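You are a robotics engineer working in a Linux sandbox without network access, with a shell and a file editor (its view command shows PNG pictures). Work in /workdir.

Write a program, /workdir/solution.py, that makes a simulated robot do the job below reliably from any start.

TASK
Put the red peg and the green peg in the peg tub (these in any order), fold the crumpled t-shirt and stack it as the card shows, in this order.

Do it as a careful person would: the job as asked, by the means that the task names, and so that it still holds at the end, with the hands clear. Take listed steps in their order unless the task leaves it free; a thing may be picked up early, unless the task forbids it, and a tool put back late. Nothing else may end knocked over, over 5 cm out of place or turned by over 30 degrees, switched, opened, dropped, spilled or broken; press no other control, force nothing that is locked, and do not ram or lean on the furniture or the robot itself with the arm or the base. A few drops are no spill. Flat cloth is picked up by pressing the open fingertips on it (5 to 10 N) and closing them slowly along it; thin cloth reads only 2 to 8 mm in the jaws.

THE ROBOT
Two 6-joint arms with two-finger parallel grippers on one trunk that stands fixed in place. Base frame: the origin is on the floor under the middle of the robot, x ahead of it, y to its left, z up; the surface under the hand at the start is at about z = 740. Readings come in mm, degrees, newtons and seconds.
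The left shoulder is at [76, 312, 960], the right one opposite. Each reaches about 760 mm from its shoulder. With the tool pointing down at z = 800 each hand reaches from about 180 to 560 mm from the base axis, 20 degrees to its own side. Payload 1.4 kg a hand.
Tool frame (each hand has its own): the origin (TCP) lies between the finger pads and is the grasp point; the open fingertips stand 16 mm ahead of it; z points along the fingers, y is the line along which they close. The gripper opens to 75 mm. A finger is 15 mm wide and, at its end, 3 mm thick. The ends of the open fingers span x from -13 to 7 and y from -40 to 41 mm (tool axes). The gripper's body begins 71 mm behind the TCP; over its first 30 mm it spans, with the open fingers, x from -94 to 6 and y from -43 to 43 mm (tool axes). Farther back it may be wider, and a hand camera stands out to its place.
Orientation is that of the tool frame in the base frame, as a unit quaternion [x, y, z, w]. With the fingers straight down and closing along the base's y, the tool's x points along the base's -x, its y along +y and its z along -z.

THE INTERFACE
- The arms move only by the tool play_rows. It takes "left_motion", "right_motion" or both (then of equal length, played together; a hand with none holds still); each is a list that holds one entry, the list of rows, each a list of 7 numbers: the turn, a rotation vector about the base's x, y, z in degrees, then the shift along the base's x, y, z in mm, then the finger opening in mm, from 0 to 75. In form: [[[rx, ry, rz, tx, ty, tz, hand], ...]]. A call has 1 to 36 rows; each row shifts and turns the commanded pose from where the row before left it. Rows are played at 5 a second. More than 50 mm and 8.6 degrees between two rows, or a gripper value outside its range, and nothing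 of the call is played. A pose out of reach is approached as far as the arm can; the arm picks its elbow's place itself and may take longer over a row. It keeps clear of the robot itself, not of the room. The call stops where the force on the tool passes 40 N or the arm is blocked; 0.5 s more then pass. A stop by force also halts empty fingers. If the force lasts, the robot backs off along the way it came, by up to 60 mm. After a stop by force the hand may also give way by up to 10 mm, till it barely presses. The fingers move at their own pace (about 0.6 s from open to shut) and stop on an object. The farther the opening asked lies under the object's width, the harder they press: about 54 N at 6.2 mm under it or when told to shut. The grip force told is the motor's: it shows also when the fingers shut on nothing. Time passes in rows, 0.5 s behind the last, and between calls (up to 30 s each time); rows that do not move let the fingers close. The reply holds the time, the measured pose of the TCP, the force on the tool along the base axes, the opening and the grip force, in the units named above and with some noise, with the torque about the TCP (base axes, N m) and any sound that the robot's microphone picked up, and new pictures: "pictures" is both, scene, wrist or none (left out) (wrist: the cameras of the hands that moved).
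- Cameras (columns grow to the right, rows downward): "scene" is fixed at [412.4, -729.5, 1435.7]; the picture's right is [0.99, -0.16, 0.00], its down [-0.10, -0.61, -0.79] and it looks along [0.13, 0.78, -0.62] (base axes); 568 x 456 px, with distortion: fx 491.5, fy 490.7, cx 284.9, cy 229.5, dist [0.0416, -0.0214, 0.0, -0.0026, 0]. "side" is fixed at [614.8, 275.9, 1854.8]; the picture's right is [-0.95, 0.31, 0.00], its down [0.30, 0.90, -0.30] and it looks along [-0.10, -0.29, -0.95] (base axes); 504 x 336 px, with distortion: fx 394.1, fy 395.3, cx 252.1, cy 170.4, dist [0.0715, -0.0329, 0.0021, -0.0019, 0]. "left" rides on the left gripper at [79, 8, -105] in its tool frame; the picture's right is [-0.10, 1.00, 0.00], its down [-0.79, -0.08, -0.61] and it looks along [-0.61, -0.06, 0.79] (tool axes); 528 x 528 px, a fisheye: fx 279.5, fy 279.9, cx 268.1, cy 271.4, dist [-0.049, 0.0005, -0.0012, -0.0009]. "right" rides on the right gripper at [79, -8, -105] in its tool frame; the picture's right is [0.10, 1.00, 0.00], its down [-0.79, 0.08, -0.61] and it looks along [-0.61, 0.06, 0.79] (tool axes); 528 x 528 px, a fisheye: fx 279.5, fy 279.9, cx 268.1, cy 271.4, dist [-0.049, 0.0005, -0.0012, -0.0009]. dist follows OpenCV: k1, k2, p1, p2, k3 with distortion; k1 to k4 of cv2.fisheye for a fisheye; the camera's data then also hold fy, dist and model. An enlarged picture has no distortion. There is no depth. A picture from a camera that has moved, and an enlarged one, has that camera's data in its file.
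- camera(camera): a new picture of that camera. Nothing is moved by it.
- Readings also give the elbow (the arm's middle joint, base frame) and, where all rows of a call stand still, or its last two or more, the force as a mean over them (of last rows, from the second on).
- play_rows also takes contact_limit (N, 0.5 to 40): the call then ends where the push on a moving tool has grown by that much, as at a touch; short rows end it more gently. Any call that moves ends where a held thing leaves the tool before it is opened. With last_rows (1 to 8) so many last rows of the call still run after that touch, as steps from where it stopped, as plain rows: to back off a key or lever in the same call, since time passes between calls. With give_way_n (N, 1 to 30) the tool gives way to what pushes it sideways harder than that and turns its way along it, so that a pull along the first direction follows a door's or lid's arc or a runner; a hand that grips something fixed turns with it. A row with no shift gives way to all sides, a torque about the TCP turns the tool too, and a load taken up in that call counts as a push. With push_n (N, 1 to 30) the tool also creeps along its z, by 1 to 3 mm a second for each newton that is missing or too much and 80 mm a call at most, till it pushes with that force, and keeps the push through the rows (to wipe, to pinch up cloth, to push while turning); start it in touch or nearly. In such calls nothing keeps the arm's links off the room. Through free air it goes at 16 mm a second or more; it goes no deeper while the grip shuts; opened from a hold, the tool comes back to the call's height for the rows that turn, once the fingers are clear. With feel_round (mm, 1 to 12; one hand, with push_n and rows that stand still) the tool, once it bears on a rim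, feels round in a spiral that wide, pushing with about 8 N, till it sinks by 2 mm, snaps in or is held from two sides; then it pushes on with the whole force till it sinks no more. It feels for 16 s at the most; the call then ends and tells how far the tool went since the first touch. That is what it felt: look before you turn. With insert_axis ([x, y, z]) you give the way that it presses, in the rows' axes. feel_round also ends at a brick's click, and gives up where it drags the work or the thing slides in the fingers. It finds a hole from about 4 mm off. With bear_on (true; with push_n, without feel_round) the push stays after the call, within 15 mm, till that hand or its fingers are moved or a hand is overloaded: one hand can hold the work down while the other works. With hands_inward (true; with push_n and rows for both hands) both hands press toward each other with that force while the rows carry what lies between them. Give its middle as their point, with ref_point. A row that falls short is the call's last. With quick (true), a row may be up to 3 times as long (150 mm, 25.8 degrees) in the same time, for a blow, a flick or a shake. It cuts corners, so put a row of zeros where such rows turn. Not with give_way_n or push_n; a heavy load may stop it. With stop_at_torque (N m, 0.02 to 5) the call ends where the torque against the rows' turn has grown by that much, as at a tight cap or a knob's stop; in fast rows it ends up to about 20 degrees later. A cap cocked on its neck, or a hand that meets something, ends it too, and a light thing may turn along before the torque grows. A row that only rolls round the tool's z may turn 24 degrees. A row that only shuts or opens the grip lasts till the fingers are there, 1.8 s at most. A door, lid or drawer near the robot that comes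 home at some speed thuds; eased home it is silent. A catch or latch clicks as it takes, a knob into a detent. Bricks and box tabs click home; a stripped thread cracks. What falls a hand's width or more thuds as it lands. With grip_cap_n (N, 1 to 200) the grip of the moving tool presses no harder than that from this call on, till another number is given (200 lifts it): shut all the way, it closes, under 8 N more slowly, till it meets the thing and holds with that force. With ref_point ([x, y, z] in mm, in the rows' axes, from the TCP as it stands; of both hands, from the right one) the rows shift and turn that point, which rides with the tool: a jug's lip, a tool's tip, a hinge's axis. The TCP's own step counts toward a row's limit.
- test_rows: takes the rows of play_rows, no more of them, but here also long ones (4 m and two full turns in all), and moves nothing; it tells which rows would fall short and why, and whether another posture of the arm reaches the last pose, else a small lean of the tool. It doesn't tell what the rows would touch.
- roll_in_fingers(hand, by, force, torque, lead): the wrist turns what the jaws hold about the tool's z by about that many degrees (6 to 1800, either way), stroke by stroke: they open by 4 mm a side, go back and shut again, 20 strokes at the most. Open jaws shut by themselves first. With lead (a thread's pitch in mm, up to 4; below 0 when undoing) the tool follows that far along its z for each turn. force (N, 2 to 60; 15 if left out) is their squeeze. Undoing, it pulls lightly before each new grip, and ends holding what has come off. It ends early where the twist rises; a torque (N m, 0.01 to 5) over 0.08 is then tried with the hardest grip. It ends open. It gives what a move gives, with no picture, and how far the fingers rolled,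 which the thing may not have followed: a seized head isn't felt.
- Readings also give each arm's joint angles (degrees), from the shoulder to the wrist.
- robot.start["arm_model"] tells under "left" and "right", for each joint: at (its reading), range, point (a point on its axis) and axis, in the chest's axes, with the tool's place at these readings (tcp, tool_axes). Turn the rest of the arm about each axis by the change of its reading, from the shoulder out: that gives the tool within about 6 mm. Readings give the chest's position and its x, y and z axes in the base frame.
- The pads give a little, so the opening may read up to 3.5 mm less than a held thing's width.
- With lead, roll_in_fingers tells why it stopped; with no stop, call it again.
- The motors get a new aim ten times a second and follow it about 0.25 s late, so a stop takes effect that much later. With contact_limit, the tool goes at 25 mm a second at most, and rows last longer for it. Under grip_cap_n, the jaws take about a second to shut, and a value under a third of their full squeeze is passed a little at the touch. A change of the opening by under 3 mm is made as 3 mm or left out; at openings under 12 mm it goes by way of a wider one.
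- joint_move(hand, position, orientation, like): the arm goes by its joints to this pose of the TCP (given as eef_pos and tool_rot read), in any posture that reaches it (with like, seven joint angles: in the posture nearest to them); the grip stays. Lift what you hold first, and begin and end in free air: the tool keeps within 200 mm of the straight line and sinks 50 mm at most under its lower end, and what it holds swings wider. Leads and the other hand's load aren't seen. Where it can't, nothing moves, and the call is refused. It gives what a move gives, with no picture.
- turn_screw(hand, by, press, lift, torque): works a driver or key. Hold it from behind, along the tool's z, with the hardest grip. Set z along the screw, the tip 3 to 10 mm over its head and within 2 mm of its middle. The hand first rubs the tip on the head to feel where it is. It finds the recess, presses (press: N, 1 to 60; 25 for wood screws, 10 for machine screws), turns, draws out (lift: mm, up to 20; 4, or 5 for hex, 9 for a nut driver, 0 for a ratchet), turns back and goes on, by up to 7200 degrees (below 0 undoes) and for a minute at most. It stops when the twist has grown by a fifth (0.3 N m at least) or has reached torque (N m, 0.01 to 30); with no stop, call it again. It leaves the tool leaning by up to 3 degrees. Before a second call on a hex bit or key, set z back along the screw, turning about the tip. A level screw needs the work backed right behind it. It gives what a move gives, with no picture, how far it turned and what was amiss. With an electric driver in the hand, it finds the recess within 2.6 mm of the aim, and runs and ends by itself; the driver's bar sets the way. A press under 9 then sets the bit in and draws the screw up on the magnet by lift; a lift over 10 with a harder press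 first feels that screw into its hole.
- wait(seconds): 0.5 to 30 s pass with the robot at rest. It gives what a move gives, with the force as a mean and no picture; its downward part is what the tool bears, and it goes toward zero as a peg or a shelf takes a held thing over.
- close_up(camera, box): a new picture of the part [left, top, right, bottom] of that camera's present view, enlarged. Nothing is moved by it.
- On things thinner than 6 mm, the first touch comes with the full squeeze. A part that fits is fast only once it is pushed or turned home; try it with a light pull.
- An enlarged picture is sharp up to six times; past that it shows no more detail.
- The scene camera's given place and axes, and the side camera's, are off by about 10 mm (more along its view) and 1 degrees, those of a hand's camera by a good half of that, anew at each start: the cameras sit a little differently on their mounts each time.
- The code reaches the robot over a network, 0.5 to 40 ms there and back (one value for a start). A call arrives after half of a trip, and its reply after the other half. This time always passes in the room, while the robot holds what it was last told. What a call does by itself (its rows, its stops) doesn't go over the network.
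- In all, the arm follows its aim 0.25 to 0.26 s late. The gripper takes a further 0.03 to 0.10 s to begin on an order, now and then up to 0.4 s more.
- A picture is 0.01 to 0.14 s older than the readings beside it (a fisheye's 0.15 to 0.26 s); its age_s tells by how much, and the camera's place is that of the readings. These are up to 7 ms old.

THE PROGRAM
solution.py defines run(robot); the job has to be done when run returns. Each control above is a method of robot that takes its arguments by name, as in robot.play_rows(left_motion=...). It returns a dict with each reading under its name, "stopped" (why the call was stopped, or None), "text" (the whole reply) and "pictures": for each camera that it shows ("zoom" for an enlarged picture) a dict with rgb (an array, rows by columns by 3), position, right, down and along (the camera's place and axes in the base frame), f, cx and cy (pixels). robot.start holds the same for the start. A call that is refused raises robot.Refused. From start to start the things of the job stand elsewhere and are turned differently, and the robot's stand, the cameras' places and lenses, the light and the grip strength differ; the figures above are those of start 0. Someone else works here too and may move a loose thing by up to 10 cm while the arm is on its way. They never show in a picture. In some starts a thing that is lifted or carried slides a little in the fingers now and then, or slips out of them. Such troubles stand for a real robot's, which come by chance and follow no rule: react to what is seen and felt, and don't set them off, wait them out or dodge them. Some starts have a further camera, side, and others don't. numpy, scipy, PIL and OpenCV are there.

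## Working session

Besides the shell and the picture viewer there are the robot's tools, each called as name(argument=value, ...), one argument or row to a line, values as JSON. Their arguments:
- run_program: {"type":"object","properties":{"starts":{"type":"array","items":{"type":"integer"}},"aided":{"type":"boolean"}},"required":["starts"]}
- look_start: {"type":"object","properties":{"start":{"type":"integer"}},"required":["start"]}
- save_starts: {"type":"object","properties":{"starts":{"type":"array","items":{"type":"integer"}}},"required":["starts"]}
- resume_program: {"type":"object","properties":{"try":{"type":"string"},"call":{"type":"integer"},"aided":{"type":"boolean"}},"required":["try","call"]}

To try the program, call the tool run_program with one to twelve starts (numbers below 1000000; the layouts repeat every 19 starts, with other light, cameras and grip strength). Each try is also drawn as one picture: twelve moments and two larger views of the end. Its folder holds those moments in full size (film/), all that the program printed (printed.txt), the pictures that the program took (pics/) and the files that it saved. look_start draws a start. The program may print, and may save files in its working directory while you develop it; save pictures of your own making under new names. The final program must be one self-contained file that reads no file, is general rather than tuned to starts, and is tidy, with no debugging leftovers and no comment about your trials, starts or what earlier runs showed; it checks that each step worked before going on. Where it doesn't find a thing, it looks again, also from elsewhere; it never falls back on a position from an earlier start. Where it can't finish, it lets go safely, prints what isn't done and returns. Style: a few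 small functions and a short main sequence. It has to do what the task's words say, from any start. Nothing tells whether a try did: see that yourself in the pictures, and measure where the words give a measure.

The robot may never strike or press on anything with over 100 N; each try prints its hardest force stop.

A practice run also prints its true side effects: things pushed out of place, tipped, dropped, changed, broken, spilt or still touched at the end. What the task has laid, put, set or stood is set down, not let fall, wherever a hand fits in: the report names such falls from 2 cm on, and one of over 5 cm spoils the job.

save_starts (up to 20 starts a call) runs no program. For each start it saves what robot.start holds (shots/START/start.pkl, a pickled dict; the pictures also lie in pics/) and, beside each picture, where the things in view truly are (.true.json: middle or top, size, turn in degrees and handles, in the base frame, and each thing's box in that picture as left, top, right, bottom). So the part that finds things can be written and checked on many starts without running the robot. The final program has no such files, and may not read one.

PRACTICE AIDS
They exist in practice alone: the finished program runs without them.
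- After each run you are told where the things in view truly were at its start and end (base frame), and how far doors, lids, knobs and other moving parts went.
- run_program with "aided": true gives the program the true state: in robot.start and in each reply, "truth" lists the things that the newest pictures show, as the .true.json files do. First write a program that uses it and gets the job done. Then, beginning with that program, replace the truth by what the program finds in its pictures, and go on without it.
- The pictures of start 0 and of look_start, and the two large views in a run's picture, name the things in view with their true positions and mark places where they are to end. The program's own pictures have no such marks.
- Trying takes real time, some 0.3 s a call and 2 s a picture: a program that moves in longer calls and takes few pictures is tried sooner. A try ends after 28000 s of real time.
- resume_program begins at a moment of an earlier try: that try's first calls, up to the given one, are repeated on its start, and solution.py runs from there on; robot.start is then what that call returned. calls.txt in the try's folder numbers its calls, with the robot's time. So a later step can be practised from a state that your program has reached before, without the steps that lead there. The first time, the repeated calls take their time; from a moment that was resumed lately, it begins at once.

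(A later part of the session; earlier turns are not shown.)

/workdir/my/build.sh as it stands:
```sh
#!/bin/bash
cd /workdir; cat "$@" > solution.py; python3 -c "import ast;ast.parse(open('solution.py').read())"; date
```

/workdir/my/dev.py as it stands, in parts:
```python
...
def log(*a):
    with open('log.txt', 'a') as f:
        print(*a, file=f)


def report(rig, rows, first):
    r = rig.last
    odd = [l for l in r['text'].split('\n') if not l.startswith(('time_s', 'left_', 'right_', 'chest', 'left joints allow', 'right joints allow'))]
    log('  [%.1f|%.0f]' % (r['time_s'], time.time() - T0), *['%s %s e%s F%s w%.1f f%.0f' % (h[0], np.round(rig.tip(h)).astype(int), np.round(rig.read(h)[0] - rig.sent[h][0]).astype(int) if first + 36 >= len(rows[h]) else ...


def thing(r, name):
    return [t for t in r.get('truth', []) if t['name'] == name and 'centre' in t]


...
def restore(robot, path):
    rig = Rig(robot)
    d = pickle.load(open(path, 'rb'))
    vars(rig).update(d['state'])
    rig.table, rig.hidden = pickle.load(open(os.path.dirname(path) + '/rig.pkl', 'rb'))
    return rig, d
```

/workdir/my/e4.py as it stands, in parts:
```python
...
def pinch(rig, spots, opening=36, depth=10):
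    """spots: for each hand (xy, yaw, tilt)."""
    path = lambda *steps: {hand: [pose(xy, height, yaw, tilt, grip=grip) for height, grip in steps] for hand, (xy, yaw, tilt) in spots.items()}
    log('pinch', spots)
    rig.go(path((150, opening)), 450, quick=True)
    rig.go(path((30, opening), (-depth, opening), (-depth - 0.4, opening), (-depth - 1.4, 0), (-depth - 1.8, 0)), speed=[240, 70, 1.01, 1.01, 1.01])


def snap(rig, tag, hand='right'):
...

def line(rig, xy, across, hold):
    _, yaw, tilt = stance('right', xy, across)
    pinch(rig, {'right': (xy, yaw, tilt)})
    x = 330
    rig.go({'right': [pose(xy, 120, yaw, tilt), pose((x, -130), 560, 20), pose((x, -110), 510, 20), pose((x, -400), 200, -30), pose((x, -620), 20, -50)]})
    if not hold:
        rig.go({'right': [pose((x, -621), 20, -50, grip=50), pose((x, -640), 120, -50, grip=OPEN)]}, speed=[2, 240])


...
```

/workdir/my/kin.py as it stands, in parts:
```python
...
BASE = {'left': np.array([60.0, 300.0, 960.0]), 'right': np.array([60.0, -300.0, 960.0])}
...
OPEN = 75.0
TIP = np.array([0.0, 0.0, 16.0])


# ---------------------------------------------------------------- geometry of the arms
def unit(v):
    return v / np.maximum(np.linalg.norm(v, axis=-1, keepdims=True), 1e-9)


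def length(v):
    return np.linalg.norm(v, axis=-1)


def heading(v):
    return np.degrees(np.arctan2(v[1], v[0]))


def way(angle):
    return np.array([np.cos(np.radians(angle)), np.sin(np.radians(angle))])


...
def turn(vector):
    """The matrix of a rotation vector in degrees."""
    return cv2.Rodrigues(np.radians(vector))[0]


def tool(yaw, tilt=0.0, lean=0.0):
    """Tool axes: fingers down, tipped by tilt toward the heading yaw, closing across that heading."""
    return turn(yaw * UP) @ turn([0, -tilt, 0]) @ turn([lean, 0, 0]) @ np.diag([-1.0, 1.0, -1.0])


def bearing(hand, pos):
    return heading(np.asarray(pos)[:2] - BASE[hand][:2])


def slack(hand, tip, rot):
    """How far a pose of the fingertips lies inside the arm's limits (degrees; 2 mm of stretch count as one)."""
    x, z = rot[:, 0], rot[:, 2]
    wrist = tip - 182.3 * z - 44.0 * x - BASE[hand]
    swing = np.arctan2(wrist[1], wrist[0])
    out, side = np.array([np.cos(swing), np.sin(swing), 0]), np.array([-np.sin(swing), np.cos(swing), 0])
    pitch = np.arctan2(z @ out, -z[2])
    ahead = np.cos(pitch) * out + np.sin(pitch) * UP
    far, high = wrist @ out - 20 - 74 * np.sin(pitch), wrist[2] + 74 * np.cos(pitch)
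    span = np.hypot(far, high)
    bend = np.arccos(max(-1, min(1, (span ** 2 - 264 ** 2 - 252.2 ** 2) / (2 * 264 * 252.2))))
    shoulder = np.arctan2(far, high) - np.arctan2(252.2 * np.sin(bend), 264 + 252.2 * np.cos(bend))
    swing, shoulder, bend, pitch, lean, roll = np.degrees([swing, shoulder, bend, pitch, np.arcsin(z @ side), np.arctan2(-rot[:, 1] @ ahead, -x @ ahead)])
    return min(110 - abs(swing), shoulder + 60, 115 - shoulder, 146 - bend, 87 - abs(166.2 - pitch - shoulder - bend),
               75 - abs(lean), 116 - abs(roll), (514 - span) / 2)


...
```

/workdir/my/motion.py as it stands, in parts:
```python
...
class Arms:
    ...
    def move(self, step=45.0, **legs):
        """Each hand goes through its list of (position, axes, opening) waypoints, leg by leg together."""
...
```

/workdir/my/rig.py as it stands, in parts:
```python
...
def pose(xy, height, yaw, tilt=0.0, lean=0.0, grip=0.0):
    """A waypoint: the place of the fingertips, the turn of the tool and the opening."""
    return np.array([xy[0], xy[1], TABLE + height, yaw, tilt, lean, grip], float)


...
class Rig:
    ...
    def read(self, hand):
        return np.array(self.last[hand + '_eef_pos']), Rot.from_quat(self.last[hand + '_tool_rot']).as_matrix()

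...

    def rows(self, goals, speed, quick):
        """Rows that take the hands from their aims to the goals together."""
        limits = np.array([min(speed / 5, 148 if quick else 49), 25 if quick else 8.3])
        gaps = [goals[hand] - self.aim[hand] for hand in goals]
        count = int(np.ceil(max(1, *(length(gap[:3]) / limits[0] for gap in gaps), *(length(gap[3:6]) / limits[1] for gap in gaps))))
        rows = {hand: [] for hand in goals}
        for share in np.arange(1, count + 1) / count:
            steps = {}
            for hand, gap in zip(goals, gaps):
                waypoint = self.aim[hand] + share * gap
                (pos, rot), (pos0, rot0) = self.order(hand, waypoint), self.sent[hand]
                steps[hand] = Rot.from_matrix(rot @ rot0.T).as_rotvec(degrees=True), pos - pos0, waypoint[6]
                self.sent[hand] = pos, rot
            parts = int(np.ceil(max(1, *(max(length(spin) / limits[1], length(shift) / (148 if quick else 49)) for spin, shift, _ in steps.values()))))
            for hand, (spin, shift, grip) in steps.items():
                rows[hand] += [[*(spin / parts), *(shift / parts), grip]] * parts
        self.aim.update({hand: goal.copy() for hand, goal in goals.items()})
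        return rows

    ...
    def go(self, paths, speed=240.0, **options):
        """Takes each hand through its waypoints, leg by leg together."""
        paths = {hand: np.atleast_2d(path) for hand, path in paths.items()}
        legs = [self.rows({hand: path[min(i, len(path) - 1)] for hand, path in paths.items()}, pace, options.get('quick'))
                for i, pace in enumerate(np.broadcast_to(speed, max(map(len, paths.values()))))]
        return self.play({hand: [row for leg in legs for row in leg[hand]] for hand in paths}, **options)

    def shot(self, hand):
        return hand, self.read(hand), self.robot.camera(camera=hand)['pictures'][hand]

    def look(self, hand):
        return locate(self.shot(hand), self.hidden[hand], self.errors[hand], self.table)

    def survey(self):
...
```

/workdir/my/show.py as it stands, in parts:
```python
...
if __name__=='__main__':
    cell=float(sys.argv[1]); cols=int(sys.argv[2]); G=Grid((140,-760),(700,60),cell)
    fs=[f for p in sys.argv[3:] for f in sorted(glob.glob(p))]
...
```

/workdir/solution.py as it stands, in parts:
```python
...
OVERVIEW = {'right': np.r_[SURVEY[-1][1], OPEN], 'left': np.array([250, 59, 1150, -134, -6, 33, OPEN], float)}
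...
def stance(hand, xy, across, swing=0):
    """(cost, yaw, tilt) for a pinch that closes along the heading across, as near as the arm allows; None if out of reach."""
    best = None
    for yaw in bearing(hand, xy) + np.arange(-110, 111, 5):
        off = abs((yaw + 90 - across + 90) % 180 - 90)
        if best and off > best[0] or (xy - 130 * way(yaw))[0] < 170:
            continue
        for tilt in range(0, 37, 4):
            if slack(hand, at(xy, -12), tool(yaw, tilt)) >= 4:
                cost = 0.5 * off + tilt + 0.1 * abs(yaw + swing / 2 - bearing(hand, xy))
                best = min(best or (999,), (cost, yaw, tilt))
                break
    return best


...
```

View /workdir/my/a.png

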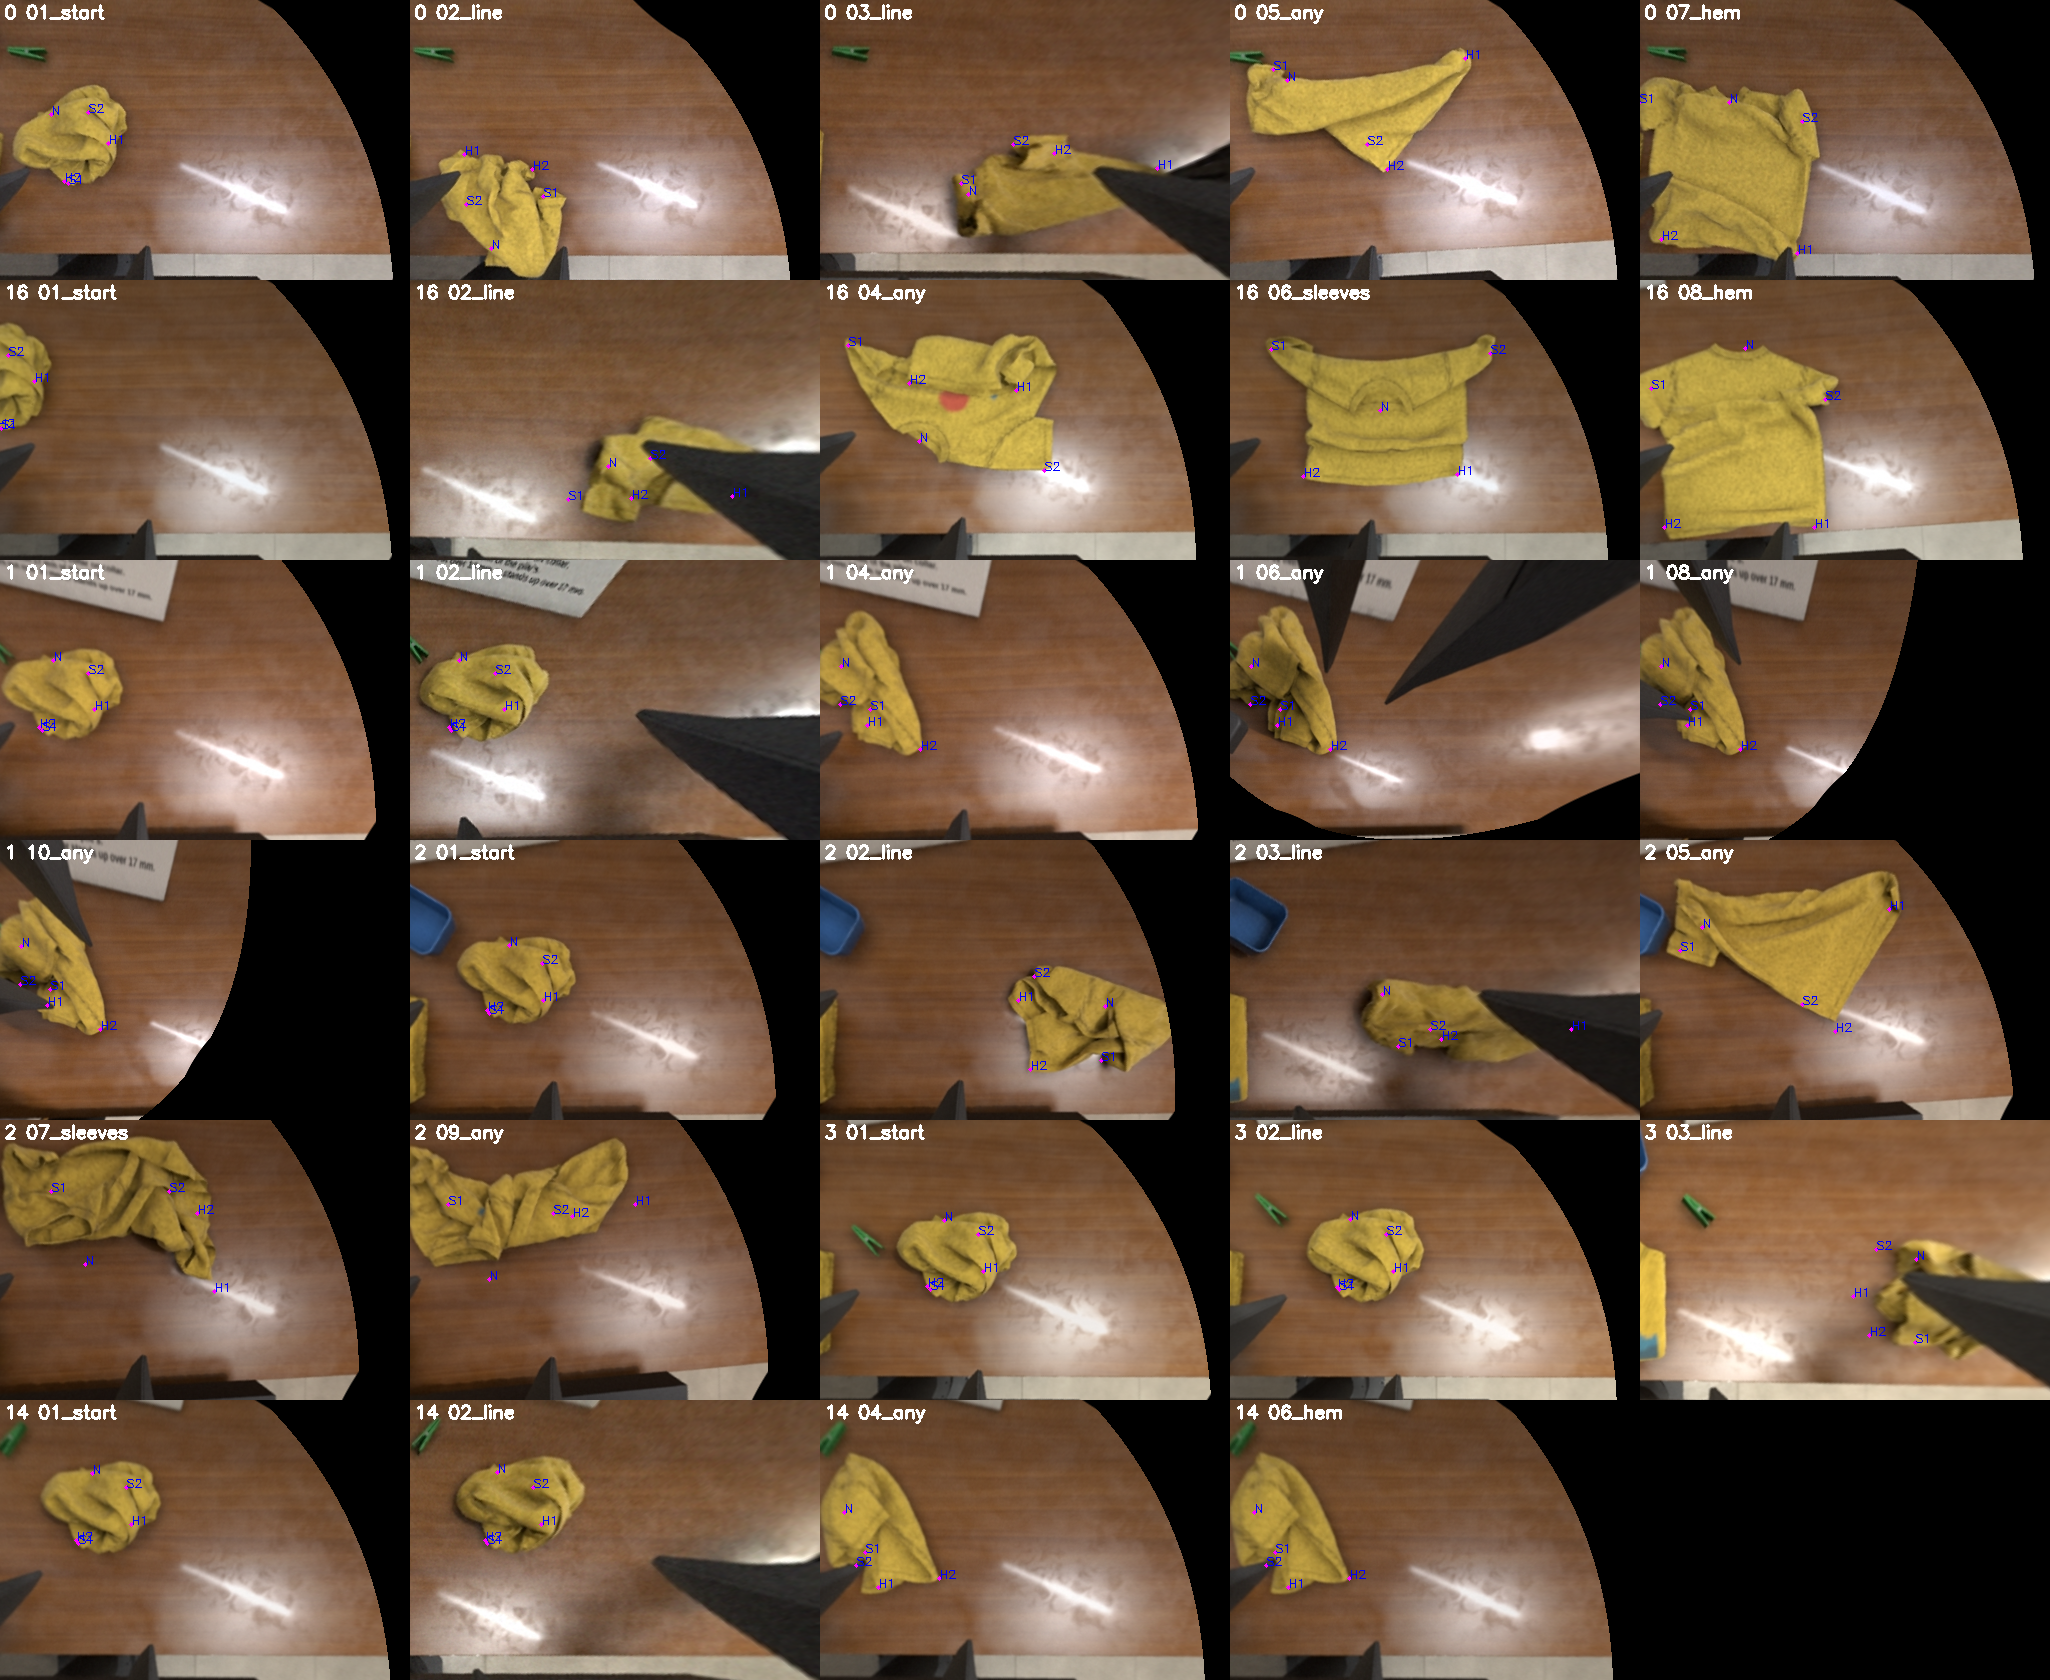

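```bash
cd /workdir; for s in 1 3 14 8; do echo == $s; cut -c1-300 runs/007_start$s/log.txt | sed -n '10,16p'; done; echo; cut -c1-250 runs/007_start0/log.txt | tail -n +10 | grep -v '^##'
```

```text
== 1
  [24.6|75] r [ 301 -215 1090] e[0 0 0] F[ 0 -1 -3] w75.1 f0 l [280 260 963] e[1 0 3] F[0 2 0] w75.1 f0
locate 47 [ 0.4 -0.8 -0.1 -2.   4.2  6. ] 0.28
## 1 start t=24.6 open 0.19 top 821.0 [[399, -131, 741], [363, -20, 742], [358, -26, 742], [472, -118, 741], [497, -49, 745]]
pinch {'right': (array([443.2,  40.1]), np.float64(6.585002479959712), 8)}
  [26.6|80] r [444  42 899] e[0 2 8] F[8 6 2] w35.9 f0
  [30.4|136] r [447  43 744] e[ 3  2 16] F[ 0 -1  4] w0.0 f44
  [38.2|156] r [ 329 -547  820] e- F[-4  3  0] w0.0 f44
== 3
  [24.9|70] r [ 299 -217 1088] e[-1 -2 -2] F[-1  0 -3] w75.2 f0 l [280 259 963] e[ 0 -1  3] F[1 1 2] w75.2 f0
locate 53 [-0.7  0.4  0.1 -1.2 -1.6 -1.2] 0.17
## 1 start t=24.9 open 0.19 top 821.0 [[395, -268, 741], [365, -157, 742], [359, -162, 742], [469, -259, 741], [497, -191, 745]]
pinch {'right': (array([ 447.6, -108. ]), np.float64(-3.64483644640087), 0)}
  [27.0|76] r [ 447 -110  889] e[-1 -2 -1] F[10  5  1] w36.0 f0
  [31.3|138] r [ 450 -108  744] e[ 3  0 16] F[ 0 -1  6] w0.0 f36
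  [33.1|163] r [ 444 -109  873] e- F[ 0  1 -1] w0.0 f36 stopped in row 4 (right hand): the held thing left the tool; the commanded pose is now the measured one
== 14
  [24.3|77] r [ 299 -216 1093] e[ 0 -1  3] F[0 0 1] w75.1 f0 l [277 261 960] e[-3  2  0] F[-2  2 -2] w75.1 f0
locate 63 [ 0.3  0.3  0.7 -2.9 -2.9 -5.2] 0.3
## 1 start t=24.3 open 0.19 top 821.0 [[450, -205, 741], [418, -94, 742], [412, -99, 742], [524, -194, 741], [551, -126, 745]]
pinch {'right': (array([505.8, -38. ]), np.float64(0.4438665042779917), 8)}
  [26.3|83] r [501 -37 891] e[-4  1  2] F[-10  -6  -2] w35.8 f0
  [34.8|204] r [507 -37 745] e[ 2  1 17] F[0 0 6] w0.0 f29
  [42.5|224] r [ 330 -583  792] e- F[-1  1  1] w0.0 f29
== 8
  [24.7|74] r [ 300 -216 1091] e[1 0 2] F[0 1 1] w74.9 f0 l [278 259 960] e[-2 -1  0] F[-4  2 -1] w74.9 f0
locate 27 [-1.   1.1  0.1  0.4 -5.6 -4.6] 0.36
## 1 start t=24.7 open 0.19 top 821.0 [[352, -201, 741], [315, -92, 742], [309, -97, 742], [424, -187, 741], [449, -118, 745]]
pinch {'right': (array([393., -30.]), np.float64(-5.964628964075359), 0)}
  [27.3|81] r [393 -30 893] e[1 1 3] F[7 7 1] w36.0 f0
  [36.1|214] r [395 -29 744] e[ 2  2 16] F[-1 -1  6] w0.0 f19
  [43.9|232] r [ 330 -471  882] e- F[-1  2  2] w0.0 f19

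  [25.2|73] r [ 301 -215 1092] e[2 0 2] F[0 0 1] w75.0 f0 l [276 261 961] e[-4  1  1] F[0 1 0] w75.0 f0
locate 65 [-0.1  0.5  0.6  0.5  1.3 -1.8] 0.25
pinch {'right': (array([393. ,  19.1]), np.float64(23.776923626246735), 0)}
  [27.0|79] r [395  14 884] e[ 3 -5 -6] F[7 7 2] w36.1 f0
  [30.8|134] r [396  21 746] e[ 4  1 17] F[3 1 6] w1.5 f53
  [35.7|363] r [ 330 -166 1190] e- F[ 0  0 -1] w0.0 f32 stopped in row 19 (right hand): the held thing left the tool; the commanded pose is now the measured one
  [44.6|379] r [ 330 -174 1182] e- F[1 1 1] w0.0 f32
  [52.4|389] r [ 330 -185 1170] e- F[0 1 1] w2.0 f0
  [60.1|398] r [ 331 -196 1159] e- F[1 1 2] w2.0 f0
  [67.8|407] r [ 331 -208 1150] e- F[1 1 3] w4.1 f0
  [75.6|415] r [ 330 -218 1137] e- F[-1  1 -1] w6.0 f0
  [83.4|422] r [ 330 -230 1126] e- F[0 0 0] w6.0 f0
  [91.1|431] r [ 331 -241 1116] e- F[0 0 0] w8.0 f0
  [98.9|438] r [ 331 -251 1106] e- F[1 1 2] w8.0 f0
  [106.6|445] r [ 331 -263 1095] e- F[0 0 0] w9.9 f0
  [114.4|454] r [ 330 -274 1085] e- F[-1  0 -2] w11.1 f0
  [122.1|462] r [ 331 -284 1075] e- F[-1  1 -1] w11.1 f0
  [129.9|470] r [ 331 -295 1064] e- F[0 0 1] w14.0 f0
  [137.6|477] r [ 331 -306 1053] e- F[ 0  1 -1] w14.0 f0
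  [145.4|484] r [ 332 -317 1042] e- F[0 0 1] w14.0 f0
  [153.1|492] r [ 332 -327 1031] e- F[-1  2 -1] w16.9 f0
  [160.9|500] r [ 332 -339 1022] e- F[3 1 3] w16.9 f0
  [168.6|507] r [ 332 -349 1010] e- F[-1  1 -1] w20.0 f0
  [176.4|515] r [ 332 -360 1001] e- F[1 1 1] w20.0 f0
  [184.1|522] r [ 333 -370  989] e- F[-2  0  0] w20.0 f0
  [191.9|528] r [ 333 -381  979] e- F[0 1 1] w23.0 f0
  [199.6|534] r [ 333 -391  969] e- F[-1  1  1] w23.0 f0
  [207.4|542] r [ 334 -402  957] e- F[0 0 0] w26.0 f0
  [215.1|549] r [ 334 -414  947] e- F[1 1 0] w26.0 f0
  [222.9|557] r [ 334 -425  937] e- F[0 1 2] w26.0 f0
  [230.6|563] r [ 333 -435  925] e- F[ 3 -1  1] w29.0 f0
  [238.4|572] r [ 334 -446  914] e- F[0 0 1] w29.0 f0
  [246.1|580] r [ 333 -457  904] e- F[-1  1  1] w29.0 f0
  [253.9|587] r [ 334 -467  893] e- F[0 0 1] w32.1 f0
  [261.6|593] r [ 333 -478  882] e- F[-1  1  1] w32.1 f0
  [269.4|599] r [ 333 -488  871] e- F[0 2 0] w35.0 f0
  [277.1|605] r [ 333 -500  861] e- F[-1  2  0] w35.0 f0
  [284.9|610] r [ 332 -511  849] e- F[-1  2  0] w35.0 f0
  [292.6|618] r [ 332 -521  838] e- F[-2  2  0] w37.9 f0
  [300.4|623] r [ 334 -532  828] e- F[-1  0  0] w37.9 f0
  [308.6|629] r [ 334 -544  817] e- F[0 2 0] w41.0 f0
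  [316.4|635] r [ 332 -553  806] e- F[0 1 0] w41.0 f0
  [324.1|643] r [ 333 -565  795] e- F[-1  2  1] w41.0 f0
  [331.9|651] r [ 333 -576  785] e- F[-1  2  1] w44.0 f0
  [339.6|659] r [ 333 -588  774] e- F[-2  1  0] w44.0 f0
  [347.4|664] r [ 333 -597  764] e- F[-1  1  1] w44.0 f0
  [355.1|669] r [ 334 -610  752] e- F[-2  3  1] w47.0 f0
  [362.9|674] r [ 333 -618  744] e- F[-1  3  1] w47.0 f0
  [370.6|680] r [ 333 -619  743] e- F[-1  4  6] w49.7 f0
  [376.6|687] r [ 334 -655  819] e[  3 -15 -41] F[-5  8 -2] w75.0 f0
  [378.7|691] r [ 307 -229 1049] e[  8 -15 -40] F[-1  1 -3] w75.0 f0 l [276 260 961] e[-4  0  1] F[0 1 0] w75.0 f0
locate 10 [-0.1  0.6 -2.6 -1.3 -1.3 -0.9] 0.49
pinch {'right': (array([371., -12.]), np.float64(7.802350780071976), 0)}
  [380.7|697] r [375 -27 853] e[  4 -16 -37] F[-6 -6 -1] w35.6 f0
  [389.3|783] r [378 -29 742] e[  7 -18  14] F[-1 -4 23] w6.4 f13
  [397.1|874] r [ 333 -563  782] e- F[-4  4  0] w5.2 f6
  [398.0|882] r [ 338 -627  745] e[  6  -8 -15] F[ 2 -1  7] w5.3 f8
  [399.6|896] l [ 247   57 1150] e[-3 -2  0] F[ 0  4 -6] w75.0 f0
locate 49 [-0.3 -0.1  0.8 -0.7 -1.3  1.2] 0.23
pinch {'left': (array([ 336.3, -219.2]), np.float64(-51.98183922203556), 24)}
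  [401.5|913] l [ 332 -218  890] e[-4  1  0] F[  4 -13   2] w36.0 f0
  [405.5|965] l [ 337 -230  749] e[  0 -10  20] F[0 0 4] w3.6 f54
  [409.1|1030] l [ 294  -32 1218] e[-6 -2 -2] F[-3  3 -7] w3.6 f54 r [ 302 -428 1177] e[  1 -17 -43] F[-1  0 -6] w5.3 f7
  [410.1|1043] l [ 293  -32 1218] e[ -6 -65  -3] F[ 0 -1  0] w3.6 f54 r [ 302 -428 1178] e[  0  46 -43] F[1 0 0] w5.3 f7 stopped in row 2 (left hand): the force on the tool changed by as much as was asked; the commanded pose now lies on the row's lin
stretched 397.77479807701354
  [414.5|1089] l [560 -30 759] e[ 0 -4  3] F[ 9 -7 -2] w3.6 f54 r [ 561 -415  758] e[0 0 2] F[10 -3  0] w5.3 f6
  [416.9|1100] l [571 -24 881] e[ 1  2 -5] F[-9  7  0] w50.3 f0 r [ 572 -417  884] e[ 2 -2 -2] F[-1  0  0] w50.5 f0
  [419.0|1102] r [ 300 -209 1093] e[0 6 3] F[ 0 -1 -2] w74.5 f0 l [284 256 962] e[ 4 -4  2] F[ 4 -2  2] w74.9 f0
bare [np.True_, np.True_, False, False]
pinch {'left': (array([ 373.5, -250.5]), np.float64(-70.34199334304537), 36), 'right': (array([ 575.6, -401.9]), np.float64(33.82167784895579), 12)}
  [421.1|1106] l [ 371 -250  886] e[-3  1 -5] F[-1  1  1] w35.8 f0 r [ 577 -403  889] e[ 2 -2 -1] F[-8  2 -2] w35.6 f0
  [425.6|1129] l [ 380 -262  748] e[  6 -11  19] F[ 1 -1  2] w3.2 f54 r [ 581 -401  744] e[ 5  0 15] F[-1  1  4] w2.4 f53
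  [429.6|1191] l [ 481  -14 1214] e[ 1 -4 -6] F[ 3 -2  4] w2.9 f53 r [ 480 -245 1216] e[ 0 -2 -4] F[5 1 7] w2.2 f53
  [434.6|1241] l [238  -2 790] e[38 -1 34] F[-1  5  1] w2.7 f54 r [ 221 -251  774] e[21  1 18] F[ 3  1 -2] w2.2 f53 left hand out of reach, approached as far as the arm can: row 21 (row 21: the arm would meet the robot's body; short by 20.0 mm and 0.
  [437.2|1264] l [227   0 915] e[-1  1 -6] F[-1  1 -3] w49.6 f0 r [ 211 -252  900] e[ 1 -2 -4] F[-2  0 -2] w50.5 f0
  [439.4|1268] r [ 300 -215 1088] e[ 0  0 -2] F[0 2 1] w75.0 f0 l [279 260 953] e[-1  0 -7] F[ 0  0 -2] w74.5 f0
locate 74 [-0.3  0.3  0.5 -0.9  1.7 -2.2] 0.24
```

```bash
cd /workdir
python3 - <<'E'
s=open('my/rig.py').read()
old=s[s.index("        rows = {hand: [] for hand in goals}"):s.index("        self.aim.update(")]
new='''        rows = {hand: [] for hand in goals}
        for share in np.arange(1, count + 1) / count:
            waypoints = {hand: self.aim[hand] + share * gap for hand, gap in zip(goals, gaps)}
            orders = {hand: self.order(hand, waypoint) for hand, waypoint in waypoints.items()}
            parts = int(np.ceil(max(1, *(length(self.step(hand, *order)[:3]) / limits[1] for hand, order in orders.items()))))
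            for left in range(parts, 0, -1):
                for hand, order in orders.items():
                    step = np.round(self.step(hand, *order) / left, 1)
                    self.sent[hand] = self.sent[hand][0] + step[3:], turn(step[:3]) @ self.sent[hand][1]
                    rows[hand].append([*step, waypoints[hand][6]])
'''
s=s.replace(old,new)
s=s.replace('''    def rows(self, goals, speed, quick):
''','''    def step(self, hand, pos, rot):
        return np.r_[Rot.from_matrix(rot @ self.sent[hand][1].T).as_rotvec(degrees=True), pos - self.sent[hand][0]]

    def rows(self, goals, speed, quick):
''')
s=s.replace("limits = np.array([min(speed / 5, 148 if quick else 49), 25 if quick else 8.3])","limits = np.array([min(speed / 5, 120 if quick else 44), 25 if quick else 8.3])")
s=s.replace('''    def shot(self, hand):
''','''    def shot(self, hand):
''')
s=s.replace('''    def look(self, hand):
        return''','''    def look(self, hand):
        self.last = self.robot.wait(seconds=0.5)
        return''')
open('my/rig.py','w').write(s)
s=open('my/dev.py').read()
s=s.replace("np.round(rig.read(h)[0] - rig.sent[h][0]).astype(int) if","np.round(-rig.step(h, *rig.read(h))[[3, 4, 5, 0, 1, 2]] * -1).astype(int) if")
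open('my/dev.py','w').write(s)
s=open('my/e4.py').read()
s=s[:s.index('def line(rig')]
s=s.replace("(-depth, opening), (-depth - 0.4, opening), (-depth - 1.4, 0), (-depth - 1.8, 0)), speed=[240, 70, 1.01, 1.01, 1.01])","(2 - depth, opening), (1 - depth, opening), (-4 - depth, 0), (-2 - depth, 0)), speed=[220, 70, 5.1, 5.1, 5.1])")
open('my/lib.py','w').write(s)
E
cat > my/e5.py <<'E'

def truth(rig):
    t = thing(rig.robot.camera(camera='scene'), 'yellow t-shirt')[0]
    return np.array(t['own_corners'] + [t['neck']])[:, :2]


def release(rig, hands, away=(0, 0), opening=50):
    ends = {hand: rig.aim[hand].copy() for hand in hands}
    for p in ends.values():
        p[6] = opening
    rig.go({hand: [p + (0, 0, 3, 0, 0, 0, 0), p + (*away, 110, 0, 0, 0, 0)] for hand, p in ends.items()}, speed=[5.1, 220])


def run(robot):
    rig, d = restore(robot, '/workdir/runs/007_start16/k08_hem.pkl')
    for hand, y in (('right', -100), ('right', -300), ('right', -450), ('left', -100), ('left', 100)):
        for yaw in (-135, -90, -45, 0, 45, 90, 135):
            if abs(yaw - bearing(hand, (230, y))) > 110:
                continue
            keepsent = dict(rig.sent)
            rows = []
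            for p in [pose((330, y), 200, yaw)] + [pose((x, y), -12, yaw) for x in range(300, 140, -10)]:
                o = rig.order(hand, p)
                rows.append([*rig.step(hand, *o), 40]); rig.sent[hand] = o
            rig.sent = keepsent
            r = robot.test_rows(**{hand + '_motion': [np.array(rows).tolist()]})
            log(hand, y, yaw, r['text'][:200].replace('\n', ' | '))
    c = truth(rig)
    spots = {'left': c[1] + (10, -12), 'right': c[0] + (10, 12)}
    pinch(rig, {h: (p, -90, 0) for h, p in spots.items()})
    w = 282
    y = -160
    path = lambda *steps: {h: [pose((x, y + s * w / 2), z, -90) for x, z in steps] for h, s in zip(BASE, (1, -1))}
    rig.go(path((230, 90), (480, 460), (640, 450), (630, 410), (400, 230), (215, 30), (212, 14)))
    release(rig, BASE)
    snap(rig, 'hem')
E
my/build.sh my/kin.py my/see.py my/rig.py my/dev.py my/lib.py my/e5.py; tail -3 runs/007_start16/calls.txt
```

```text
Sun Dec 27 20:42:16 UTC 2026
58 122.1 s play_rows
59 122.1 s camera
60 122.2 s camera
```

resume_program(
  try="007_start16",
  call=60,
  aided=true,
)

```text
start 16: the program ran to its end; ended at 142 s after 34 calls; force stops 0; side effects: none; picture: runs/008_start16/film.png
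truly, at the start (base frame, mm): red peg middle [516.0, 502.0, 747.0], turned -102.0 degrees; peg tub top [601.0, 369.0, 744.0], turned -85.0 degrees; green peg middle [550.0, 220.0, 747.0], turned -38.0 degrees; yellow t-shirt middle [496.0, 47.0, 768.0], its own corners (two of the hem, then the upper outer ends) [[495.0, -10.0, 741.0], [404.0, 62.0, 742.0], [402.0, 55.0, 742.0], [548.0, 42.0, 741.0]], the middle of its top edge [531.0, 113.0, 745.0], 19% lying open; folded yellow t-shirt middle [335.0, 381.0, 771.0], turned -87.0 degrees; folded yellow t-shirt middle [348.0, 375.0, 750.0], turned -89.0 degrees
truly, at the end (base frame, mm): red peg middle [516.0, 502.0, 747.0], turned -102.0 degrees; peg tub top [601.0, 369.0, 744.0], turned -85.0 degrees; green peg middle [550.0, 220.0, 747.0], turned -38.0 degrees; yellow t-shirt middle [412.0, -159.0, 744.0], its own corners (two of the hem, then the upper outer ends) [[193.0, -317.0, 742.0], [191.0, -6.0, 753.0], [519.0, 23.0, 741.0], [512.0, -330.0, 741.0]], the middle of its top edge [610.0, -160.0, 742.0], 94% lying open; folded yellow t-shirt middle [335.0, 381.0, 771.0], turned -87.0 degrees; folded yellow t-shirt middle [348.0, 375.0, 750.0], turned -89.0 degrees; peg tub middle [601.0, 369.0, 762.0], turned -85.0 degrees
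```

```bash
cd /workdir; sed -i 's/G=Grid((140,-760),(700,60),cell)/import os; G=Grid(*eval(os.environ.get("G","(140,-700),(700,160)")),cell)/' my/show.py; G="(140,-450),(680,130)" python3 my/show.py 0.8 2 'runs/007_start16/k08*' 'runs/008_start16/k*'; cut -c1-230 runs/008_start16/log.txt; tail -3 runs/008_start16/calls.txt
```

```text
right -100 -45 right hand would fall short: row 1, 2, 3, 4, 5, 6, 7, 8, 9, 10, 11, 12, 13, 14, 15, 16, 17 (row 1: joint 6 at its end (1 is at the shoulder); short by 174.0 mm and 157.0 degrees; no clear posture reac
right -100 0 right hand would fall short: row 7, 8, 9, 10, 11, 12, 13, 14, 15, 16, 17 (row 7: the arm would meet the robot's body; short by 10.0 mm and 0.0 degrees; no clear posture reaches the last pose from here
right -100 45 right hand would fall short: row 9, 10, 11, 12, 13, 14, 15, 16, 17 (row 9: the arm would meet the robot's body; short by 7.0 mm and 0.0 degrees; no clear posture reaches the last pose from here)
right -100 90 right hand would fall short: row 10, 11, 12, 13, 14, 15, 16, 17 (row 10: the arm would meet the robot's body; short by 11.0 mm and 0.0 degrees; no clear posture reaches the last pose from here)
right -100 135 right hand would fall short: row 5, 6, 7, 8, 9, 10, 11, 12, 13, 14, 15, 16, 17 (row 5: the arm would meet the robot's body; short by 5.0 mm and 0.0 degrees; no clear posture reaches the last pose from
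right -300 -90 right hand would fall short: row 1, 2, 3, 4, 5, 6, 7, 8, 9, 10, 11, 12, 13, 14, 15, 16, 17 (row 1: joint 6 at its end (1 is at the shoulder); short by 160.0 mm and 118.0 degrees; no clear posture reac
right -300 -45 right hand would fall short: row 1, 2, 3, 4, 5, 6, 7, 8, 9, 10, 11, 12, 13, 14, 15, 16, 17 (row 1: joint 6 at its end (1 is at the shoulder); short by 164.0 mm and 160.0 degrees; no clear posture reac
right -300 0 right hand would fall short: row 7, 8, 9, 10, 11, 12, 13, 14, 15, 16, 17 (row 7: the arm would meet the robot's body; short by 11.0 mm and 0.0 degrees; no clear posture reaches the last pose from here
right -300 45 right hand would fall short: row 9, 10, 11, 12, 13, 14, 15, 16, 17 (row 9: the arm would meet the robot's body; short by 8.0 mm and 0.0 degrees; no clear posture reaches the last pose from here)
right -300 90 right hand would fall short: row 10, 11, 12, 13, 14, 15, 16, 17 (row 10: the arm would meet the robot's body; short by 10.0 mm and 2.0 degrees; no clear posture reaches the last pose from here)
right -450 -135 right hand would fall short: row 1, 2, 3, 4, 5, 6, 7, 8, 9, 10, 11, 12, 13, 14, 15, 16, 17 (row 1: joint 6 at its end (1 is at the shoulder); short by 255.0 mm and 77.0 degrees; no clear posture reach
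right -450 -90 right hand would fall short: row 1, 2, 3, 4, 5, 6, 7, 8, 9, 10, 11, 12, 13, 14, 15, 16, 17 (row 1: joint 6 at its end (1 is at the shoulder); short by 262.0 mm and 120.0 degrees; no clear posture reac
right -450 -45 right hand would fall short: row 1, 2, 3, 4, 5, 6, 7, 8, 9, 10, 11, 12, 13, 14, 15, 16, 17 (row 1: joint 6 at its end (1 is at the shoulder); short by 266.0 mm and 162.0 degrees; no clear posture reac
right -450 0 right hand would fall short: row 15, 16, 17 (row 15: the arm would meet the robot's body; short by 4.0 mm and 0.0 degrees; no clear posture reaches the last pose from here; it does with the tool turne
right -450 45 right hand would fall short: row 11, 12, 13, 14, 15, 16, 17 (row 11: the arm would meet the robot's body; short by 5.0 mm and 0.0 degrees; no clear posture reaches the last pose from here)
left -100 -135 left hand would fall short: row 1, 2, 3, 4, 5, 6, 7, 8, 9, 10, 11, 12, 13, 14, 15, 16, 17 (row 1: the arm would meet the other arm; short by 44.0 mm and 13.0 degrees; no clear posture reaches the last
left -100 -90 left hand would fall short: row 2, 3, 4, 5, 6, 7, 8, 9, 10, 11, 12, 13, 14, 15, 16, 17 (row 2: the arm would meet the other arm; short by 211.0 mm and 11.0 degrees; no clear posture reaches the last p
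left -100 -45 left hand would fall short: row 9, 10, 11, 12, 13, 14, 15, 16, 17 (row 9: the arm would meet the robot's body; short by 6.0 mm and 0.0 degrees; no clear posture reaches the last pose from here)
left -100 0 left hand would fall short: row 6, 7, 8, 9, 10, 11, 12, 13, 14, 15, 16, 17 (row 6: the arm would meet the robot's body; short by 5.0 mm and 0.0 degrees; no clear posture reaches the last pose from her
left 100 -135 left hand would fall short: row 5, 6, 7, 8, 9, 10, 11, 12, 13, 14, 15, 16, 17 (row 5: the arm would meet the robot's body; short by 8.0 mm and 0.0 degrees; no clear posture reaches the last pose from 
left 100 -90 left hand would fall short: row 10, 11, 12, 13, 14, 15, 16, 17 (row 10: the arm would meet the robot's body; short by 11.0 mm and 0.0 degrees; no clear posture reaches the last pose from here)
left 100 -45 left hand would fall short: row 9, 10, 11, 12, 13, 14, 15, 16, 17 (row 9: the arm would meet the robot's body; short by 5.0 mm and 0.0 degrees; no clear posture reaches the last pose from here)
left 100 0 left hand would fall short: row 6, 7, 8, 9, 10, 11, 12, 13, 14, 15, 16, 17 (row 6: the arm would meet the robot's body; short by 6.0 mm and 0.0 degrees; no clear posture reaches the last pose from her
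left 100 45 left hand would fall short: row 8, 9, 10, 11, 12, 13, 14, 15, 16, 17 (row 8: the arm would meet the robot's body; short by 10.0 mm and 0.0 degrees; no clear posture reaches the last pose from here)
pinch {'left': (array([213.,  -3.]), -90, 0), 'right': (array([ 214., -278.]), -90, 0)}
  [125.2|761] l [208   4 886] e[-5  7 -4  0  1  0] F[-1  5 -2] w36.0 f0 r [ 211 -279  889] e[-4  0 -1  0  1  0] F[ 2 -3  3] w35.5 f0
  [128.6|778] l [215  -1 743] e[ 2  2 15  0 -1  0] F[ 0  0 12] w3.6 f21 r [ 221 -279  740] e[ 7 -1 12  1 -1  0] F[-1 -4 29] w6.7 f9
  [136.3|860] l [213 -16 768] e- F[ 2 -1  2] w2.9 f18 r [ 215 -301  772] e- F[2 0 0] w2.9 f55
  [137.1|870] l [210 -15 752] e[-2  4 -2  0  1  0] F[0 0 1] w2.9 f17 r [ 211 -302  755] e[-1 -1  1  0  0  0] F[3 0 1] w2.9 f55
  [138.3|886] l [209 -14 752] e[  -3    5 -112    0    1    0] F[-1  1  0] w50.4 f0 r [ 207 -302  755] e[  -4   -1 -109    0    3    0] F[1 0 0] w49.9 f0 stops so far: 1 stopped in row 4 (right hand): the arm was blocked (arm near
  [140.8|893] r [ 300 -214 1089] e[-1  1 -1  0  0  0] F[0 3 3] w73.0 f0 l [279 259 959] e[-1 -1 -1  0  0  0] F[-1 -1 -3] w72.5 f0 stops so far: 1
locate 71 [-0.3 -0.   0.1  1.1  1.9  2.9] 0.2
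## 1 hem t=141.8 open 0.94 top 767.0 [[193, -317, 742], [191, -6, 753], [519, 23, 741], [512, -330, 741], [610, -160, 742]]
92 141.8 s wait
93 141.8 s camera
94 142.0 s camera
```

View /workdir/my/a.png

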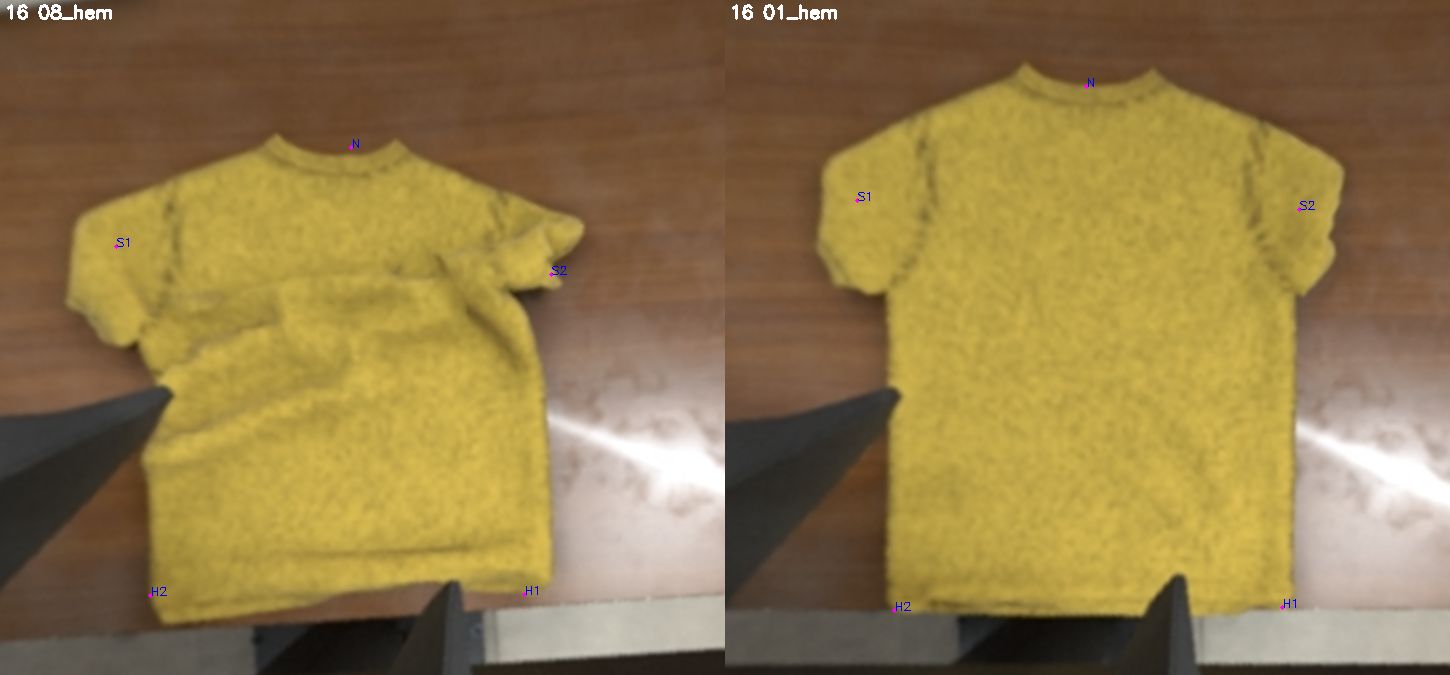

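```bash
cd /workdir; grep -o "stopped in row 4.*" runs/008_start16/log.txt | cut -c1-300
python3 - <<'E'
s=open('my/kin.py').read()
s=s.replace('''    return min(110 - abs(swing), shoulder + 60, 115 - shoulder, 146 - bend, 87 - abs(166.2 - pitch - shoulder - bend),
               75 - abs(lean), 116 - abs(roll), (514 - span) / 2)
''','''    parts = tip + HAND_CORNERS @ rot.T
    return min(110 - abs(swing), shoulder + 60, 115 - shoulder, 143 - bend, 87 - abs(166.2 - pitch - shoulder - bend),
               75 - abs(lean), 116 - abs(roll), (514 - span) / 2, np.maximum(parts[:, 0] - 176, parts[:, 2] - 925).min() / 2)
''')
s=s.replace('''TIP = np.array([0.0, 0.0, 16.0])
''','''TIP = np.array([0.0, 0.0, 16.0])
HAND_CORNERS = np.array([[79, 0, -121], [-94, 43, -100], [-94, -43, -100], [6, 43, -100], [6, -43, -100]])
''')
open('my/kin.py','w').write(s)
s=open('my/lib.py').read()
s=s.replace("        if best and off > best[0] or (xy - 130 * way(yaw))[0] < 170:\n","        if best and 0.5 * off > best[0]:\n")
s=s.replace("for tilt in range(0, 37, 4):","for tilt in sorted(range(-28, 37, 4), key=abs):").replace("0.5 * off + tilt +","0.5 * off + 0.5 * abs(tilt) +")
s+='''
def truth(rig):
    t = thing(rig.robot.camera(camera='scene'), 'yellow t-shirt')[0]
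    return np.array(t['own_corners'] + [t['neck']])[:, :2]


def release(rig, hands, away=(0, 0), opening=50):
    ends = {hand: rig.aim[hand].copy() for hand in hands}
    for p in ends.values():
        p[6] = opening
    rig.go({hand: [p + (0, 0, 3, 0, 0, 0, 0), p + (*away, 110, 0, 0, 0, 0)] for hand, p in ends.items()}, speed=[5.1, 220])


def fold(rig, hand, a, b, height=None, end=16, opening=36, across=None):
    a, b = np.array(a, float), np.array(b, float)
    _, yaw, tilt = stance(hand, a, heading(b - a) if across is None else across)
    pinch(rig, {hand: (a, yaw, tilt)}, opening)
    r = length(b - a) / 2
    height = height or 0.75 * r
    rig.go({hand: [pose(a + (b - a) * s, h, yaw, tilt) for s, h in ((0.15, 0.6 * height), (0.5, height), (0.85, 0.6 * height + 8), (1, end))]}, 160)
    release(rig, [hand], 8 * unit(b - a), opening)

'''
open('my/lib.py','w').write(s)
E
cat > my/e5.py <<'E'

def run(robot):
    rig, d = restore(robot, '/workdir/runs/008_start16/k01_hem.pkl')
    OVERVIEW['right'] = np.array([270, -170, 1090, 150, -22, -8, OPEN], float)
    fold(rig, 'right', (545, -358), (545, -160))
    snap(rig, 'sleeve')
    fold(rig, 'right', (225, -311), (225, -203))
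    snap(rig, 'hem')
    fold(rig, 'right', (400, -11), (400, -119))
    snap(rig, 'mid')
E
my/build.sh my/kin.py my/see.py my/rig.py my/dev.py my/lib.py my/e5.py; python3 - <<'E'
exec(open('/workdir/solution.py').read())
for a in ((545,-358),(225,-311),(400,-11),(225,-11),(545,38)): print(stance('right',np.array(a,float),90))
p=np.array([270, -170, 1090, 150, -22, -8.]); print(slack('right',p[:3],tool(*p[3:])))
E
```

```text
stopped in row 4 (right hand): the arm was blocked (arm near the robot's body); the commanded pose is now the measured one
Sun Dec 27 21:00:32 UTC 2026
(np.float64(3.4097402764519416), np.float64(-1.8194805529038849), 4)
(np.float64(11.092962582854824), np.float64(1.1859251657096457), -20)
(np.float64(4.182268286548677), np.float64(0.36453657309736087), 0)
(np.float64(16.138236909646658), np.float64(0.27647381929331516), -20)
(np.float64(17.563540583564993), np.float64(-0.12708116712998674), 28)
-2.8971320650045556
```

resume_program(
  try="008_start16",
  call=94,
  aided=true,
)

```text
start 16: the program ran to its end; ended at 179 s after 24 calls; force stops 1, the hardest at 40 N; side effects: none; picture: runs/009_start16/film.png
truly, at the start (base frame, mm): red peg middle [516.0, 502.0, 747.0], turned -102.0 degrees; peg tub top [601.0, 369.0, 744.0], turned -85.0 degrees; green peg middle [550.0, 220.0, 747.0], turned -38.0 degrees; yellow t-shirt middle [496.0, 47.0, 768.0], its own corners (two of the hem, then the upper outer ends) [[495.0, -10.0, 741.0], [404.0, 62.0, 742.0], [402.0, 55.0, 742.0], [548.0, 42.0, 741.0]], the middle of its top edge [531.0, 113.0, 745.0], 19% lying open; folded yellow t-shirt middle [335.0, 381.0, 771.0], turned -87.0 degrees; folded yellow t-shirt middle [348.0, 375.0, 750.0], turned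 -89.0 degrees
truly, at the end (base frame, mm): red peg middle [516.0, 502.0, 747.0], turned -102.0 degrees; peg tub top [601.0, 369.0, 744.0], turned -85.0 degrees; green peg middle [550.0, 220.0, 747.0], turned -38.0 degrees; yellow t-shirt middle [412.0, -150.0, 748.0], its own corners (two of the hem, then the upper outer ends) [[223.0, -282.0, 750.0], [228.0, -8.0, 759.0], [483.0, -30.0, 741.0], [536.0, -202.0, 763.0]], the middle of its top edge [610.0, -170.0, 742.0], 62% lying open; folded yellow t-shirt middle [335.0, 381.0, 771.0], turned -87.0 degrees; folded yellow t-shirt middle [348.0, 375.0, 750.0], turned -89.0 degrees; peg tub middle [601.0, 369.0, 762.0], turned -85.0 degrees
```

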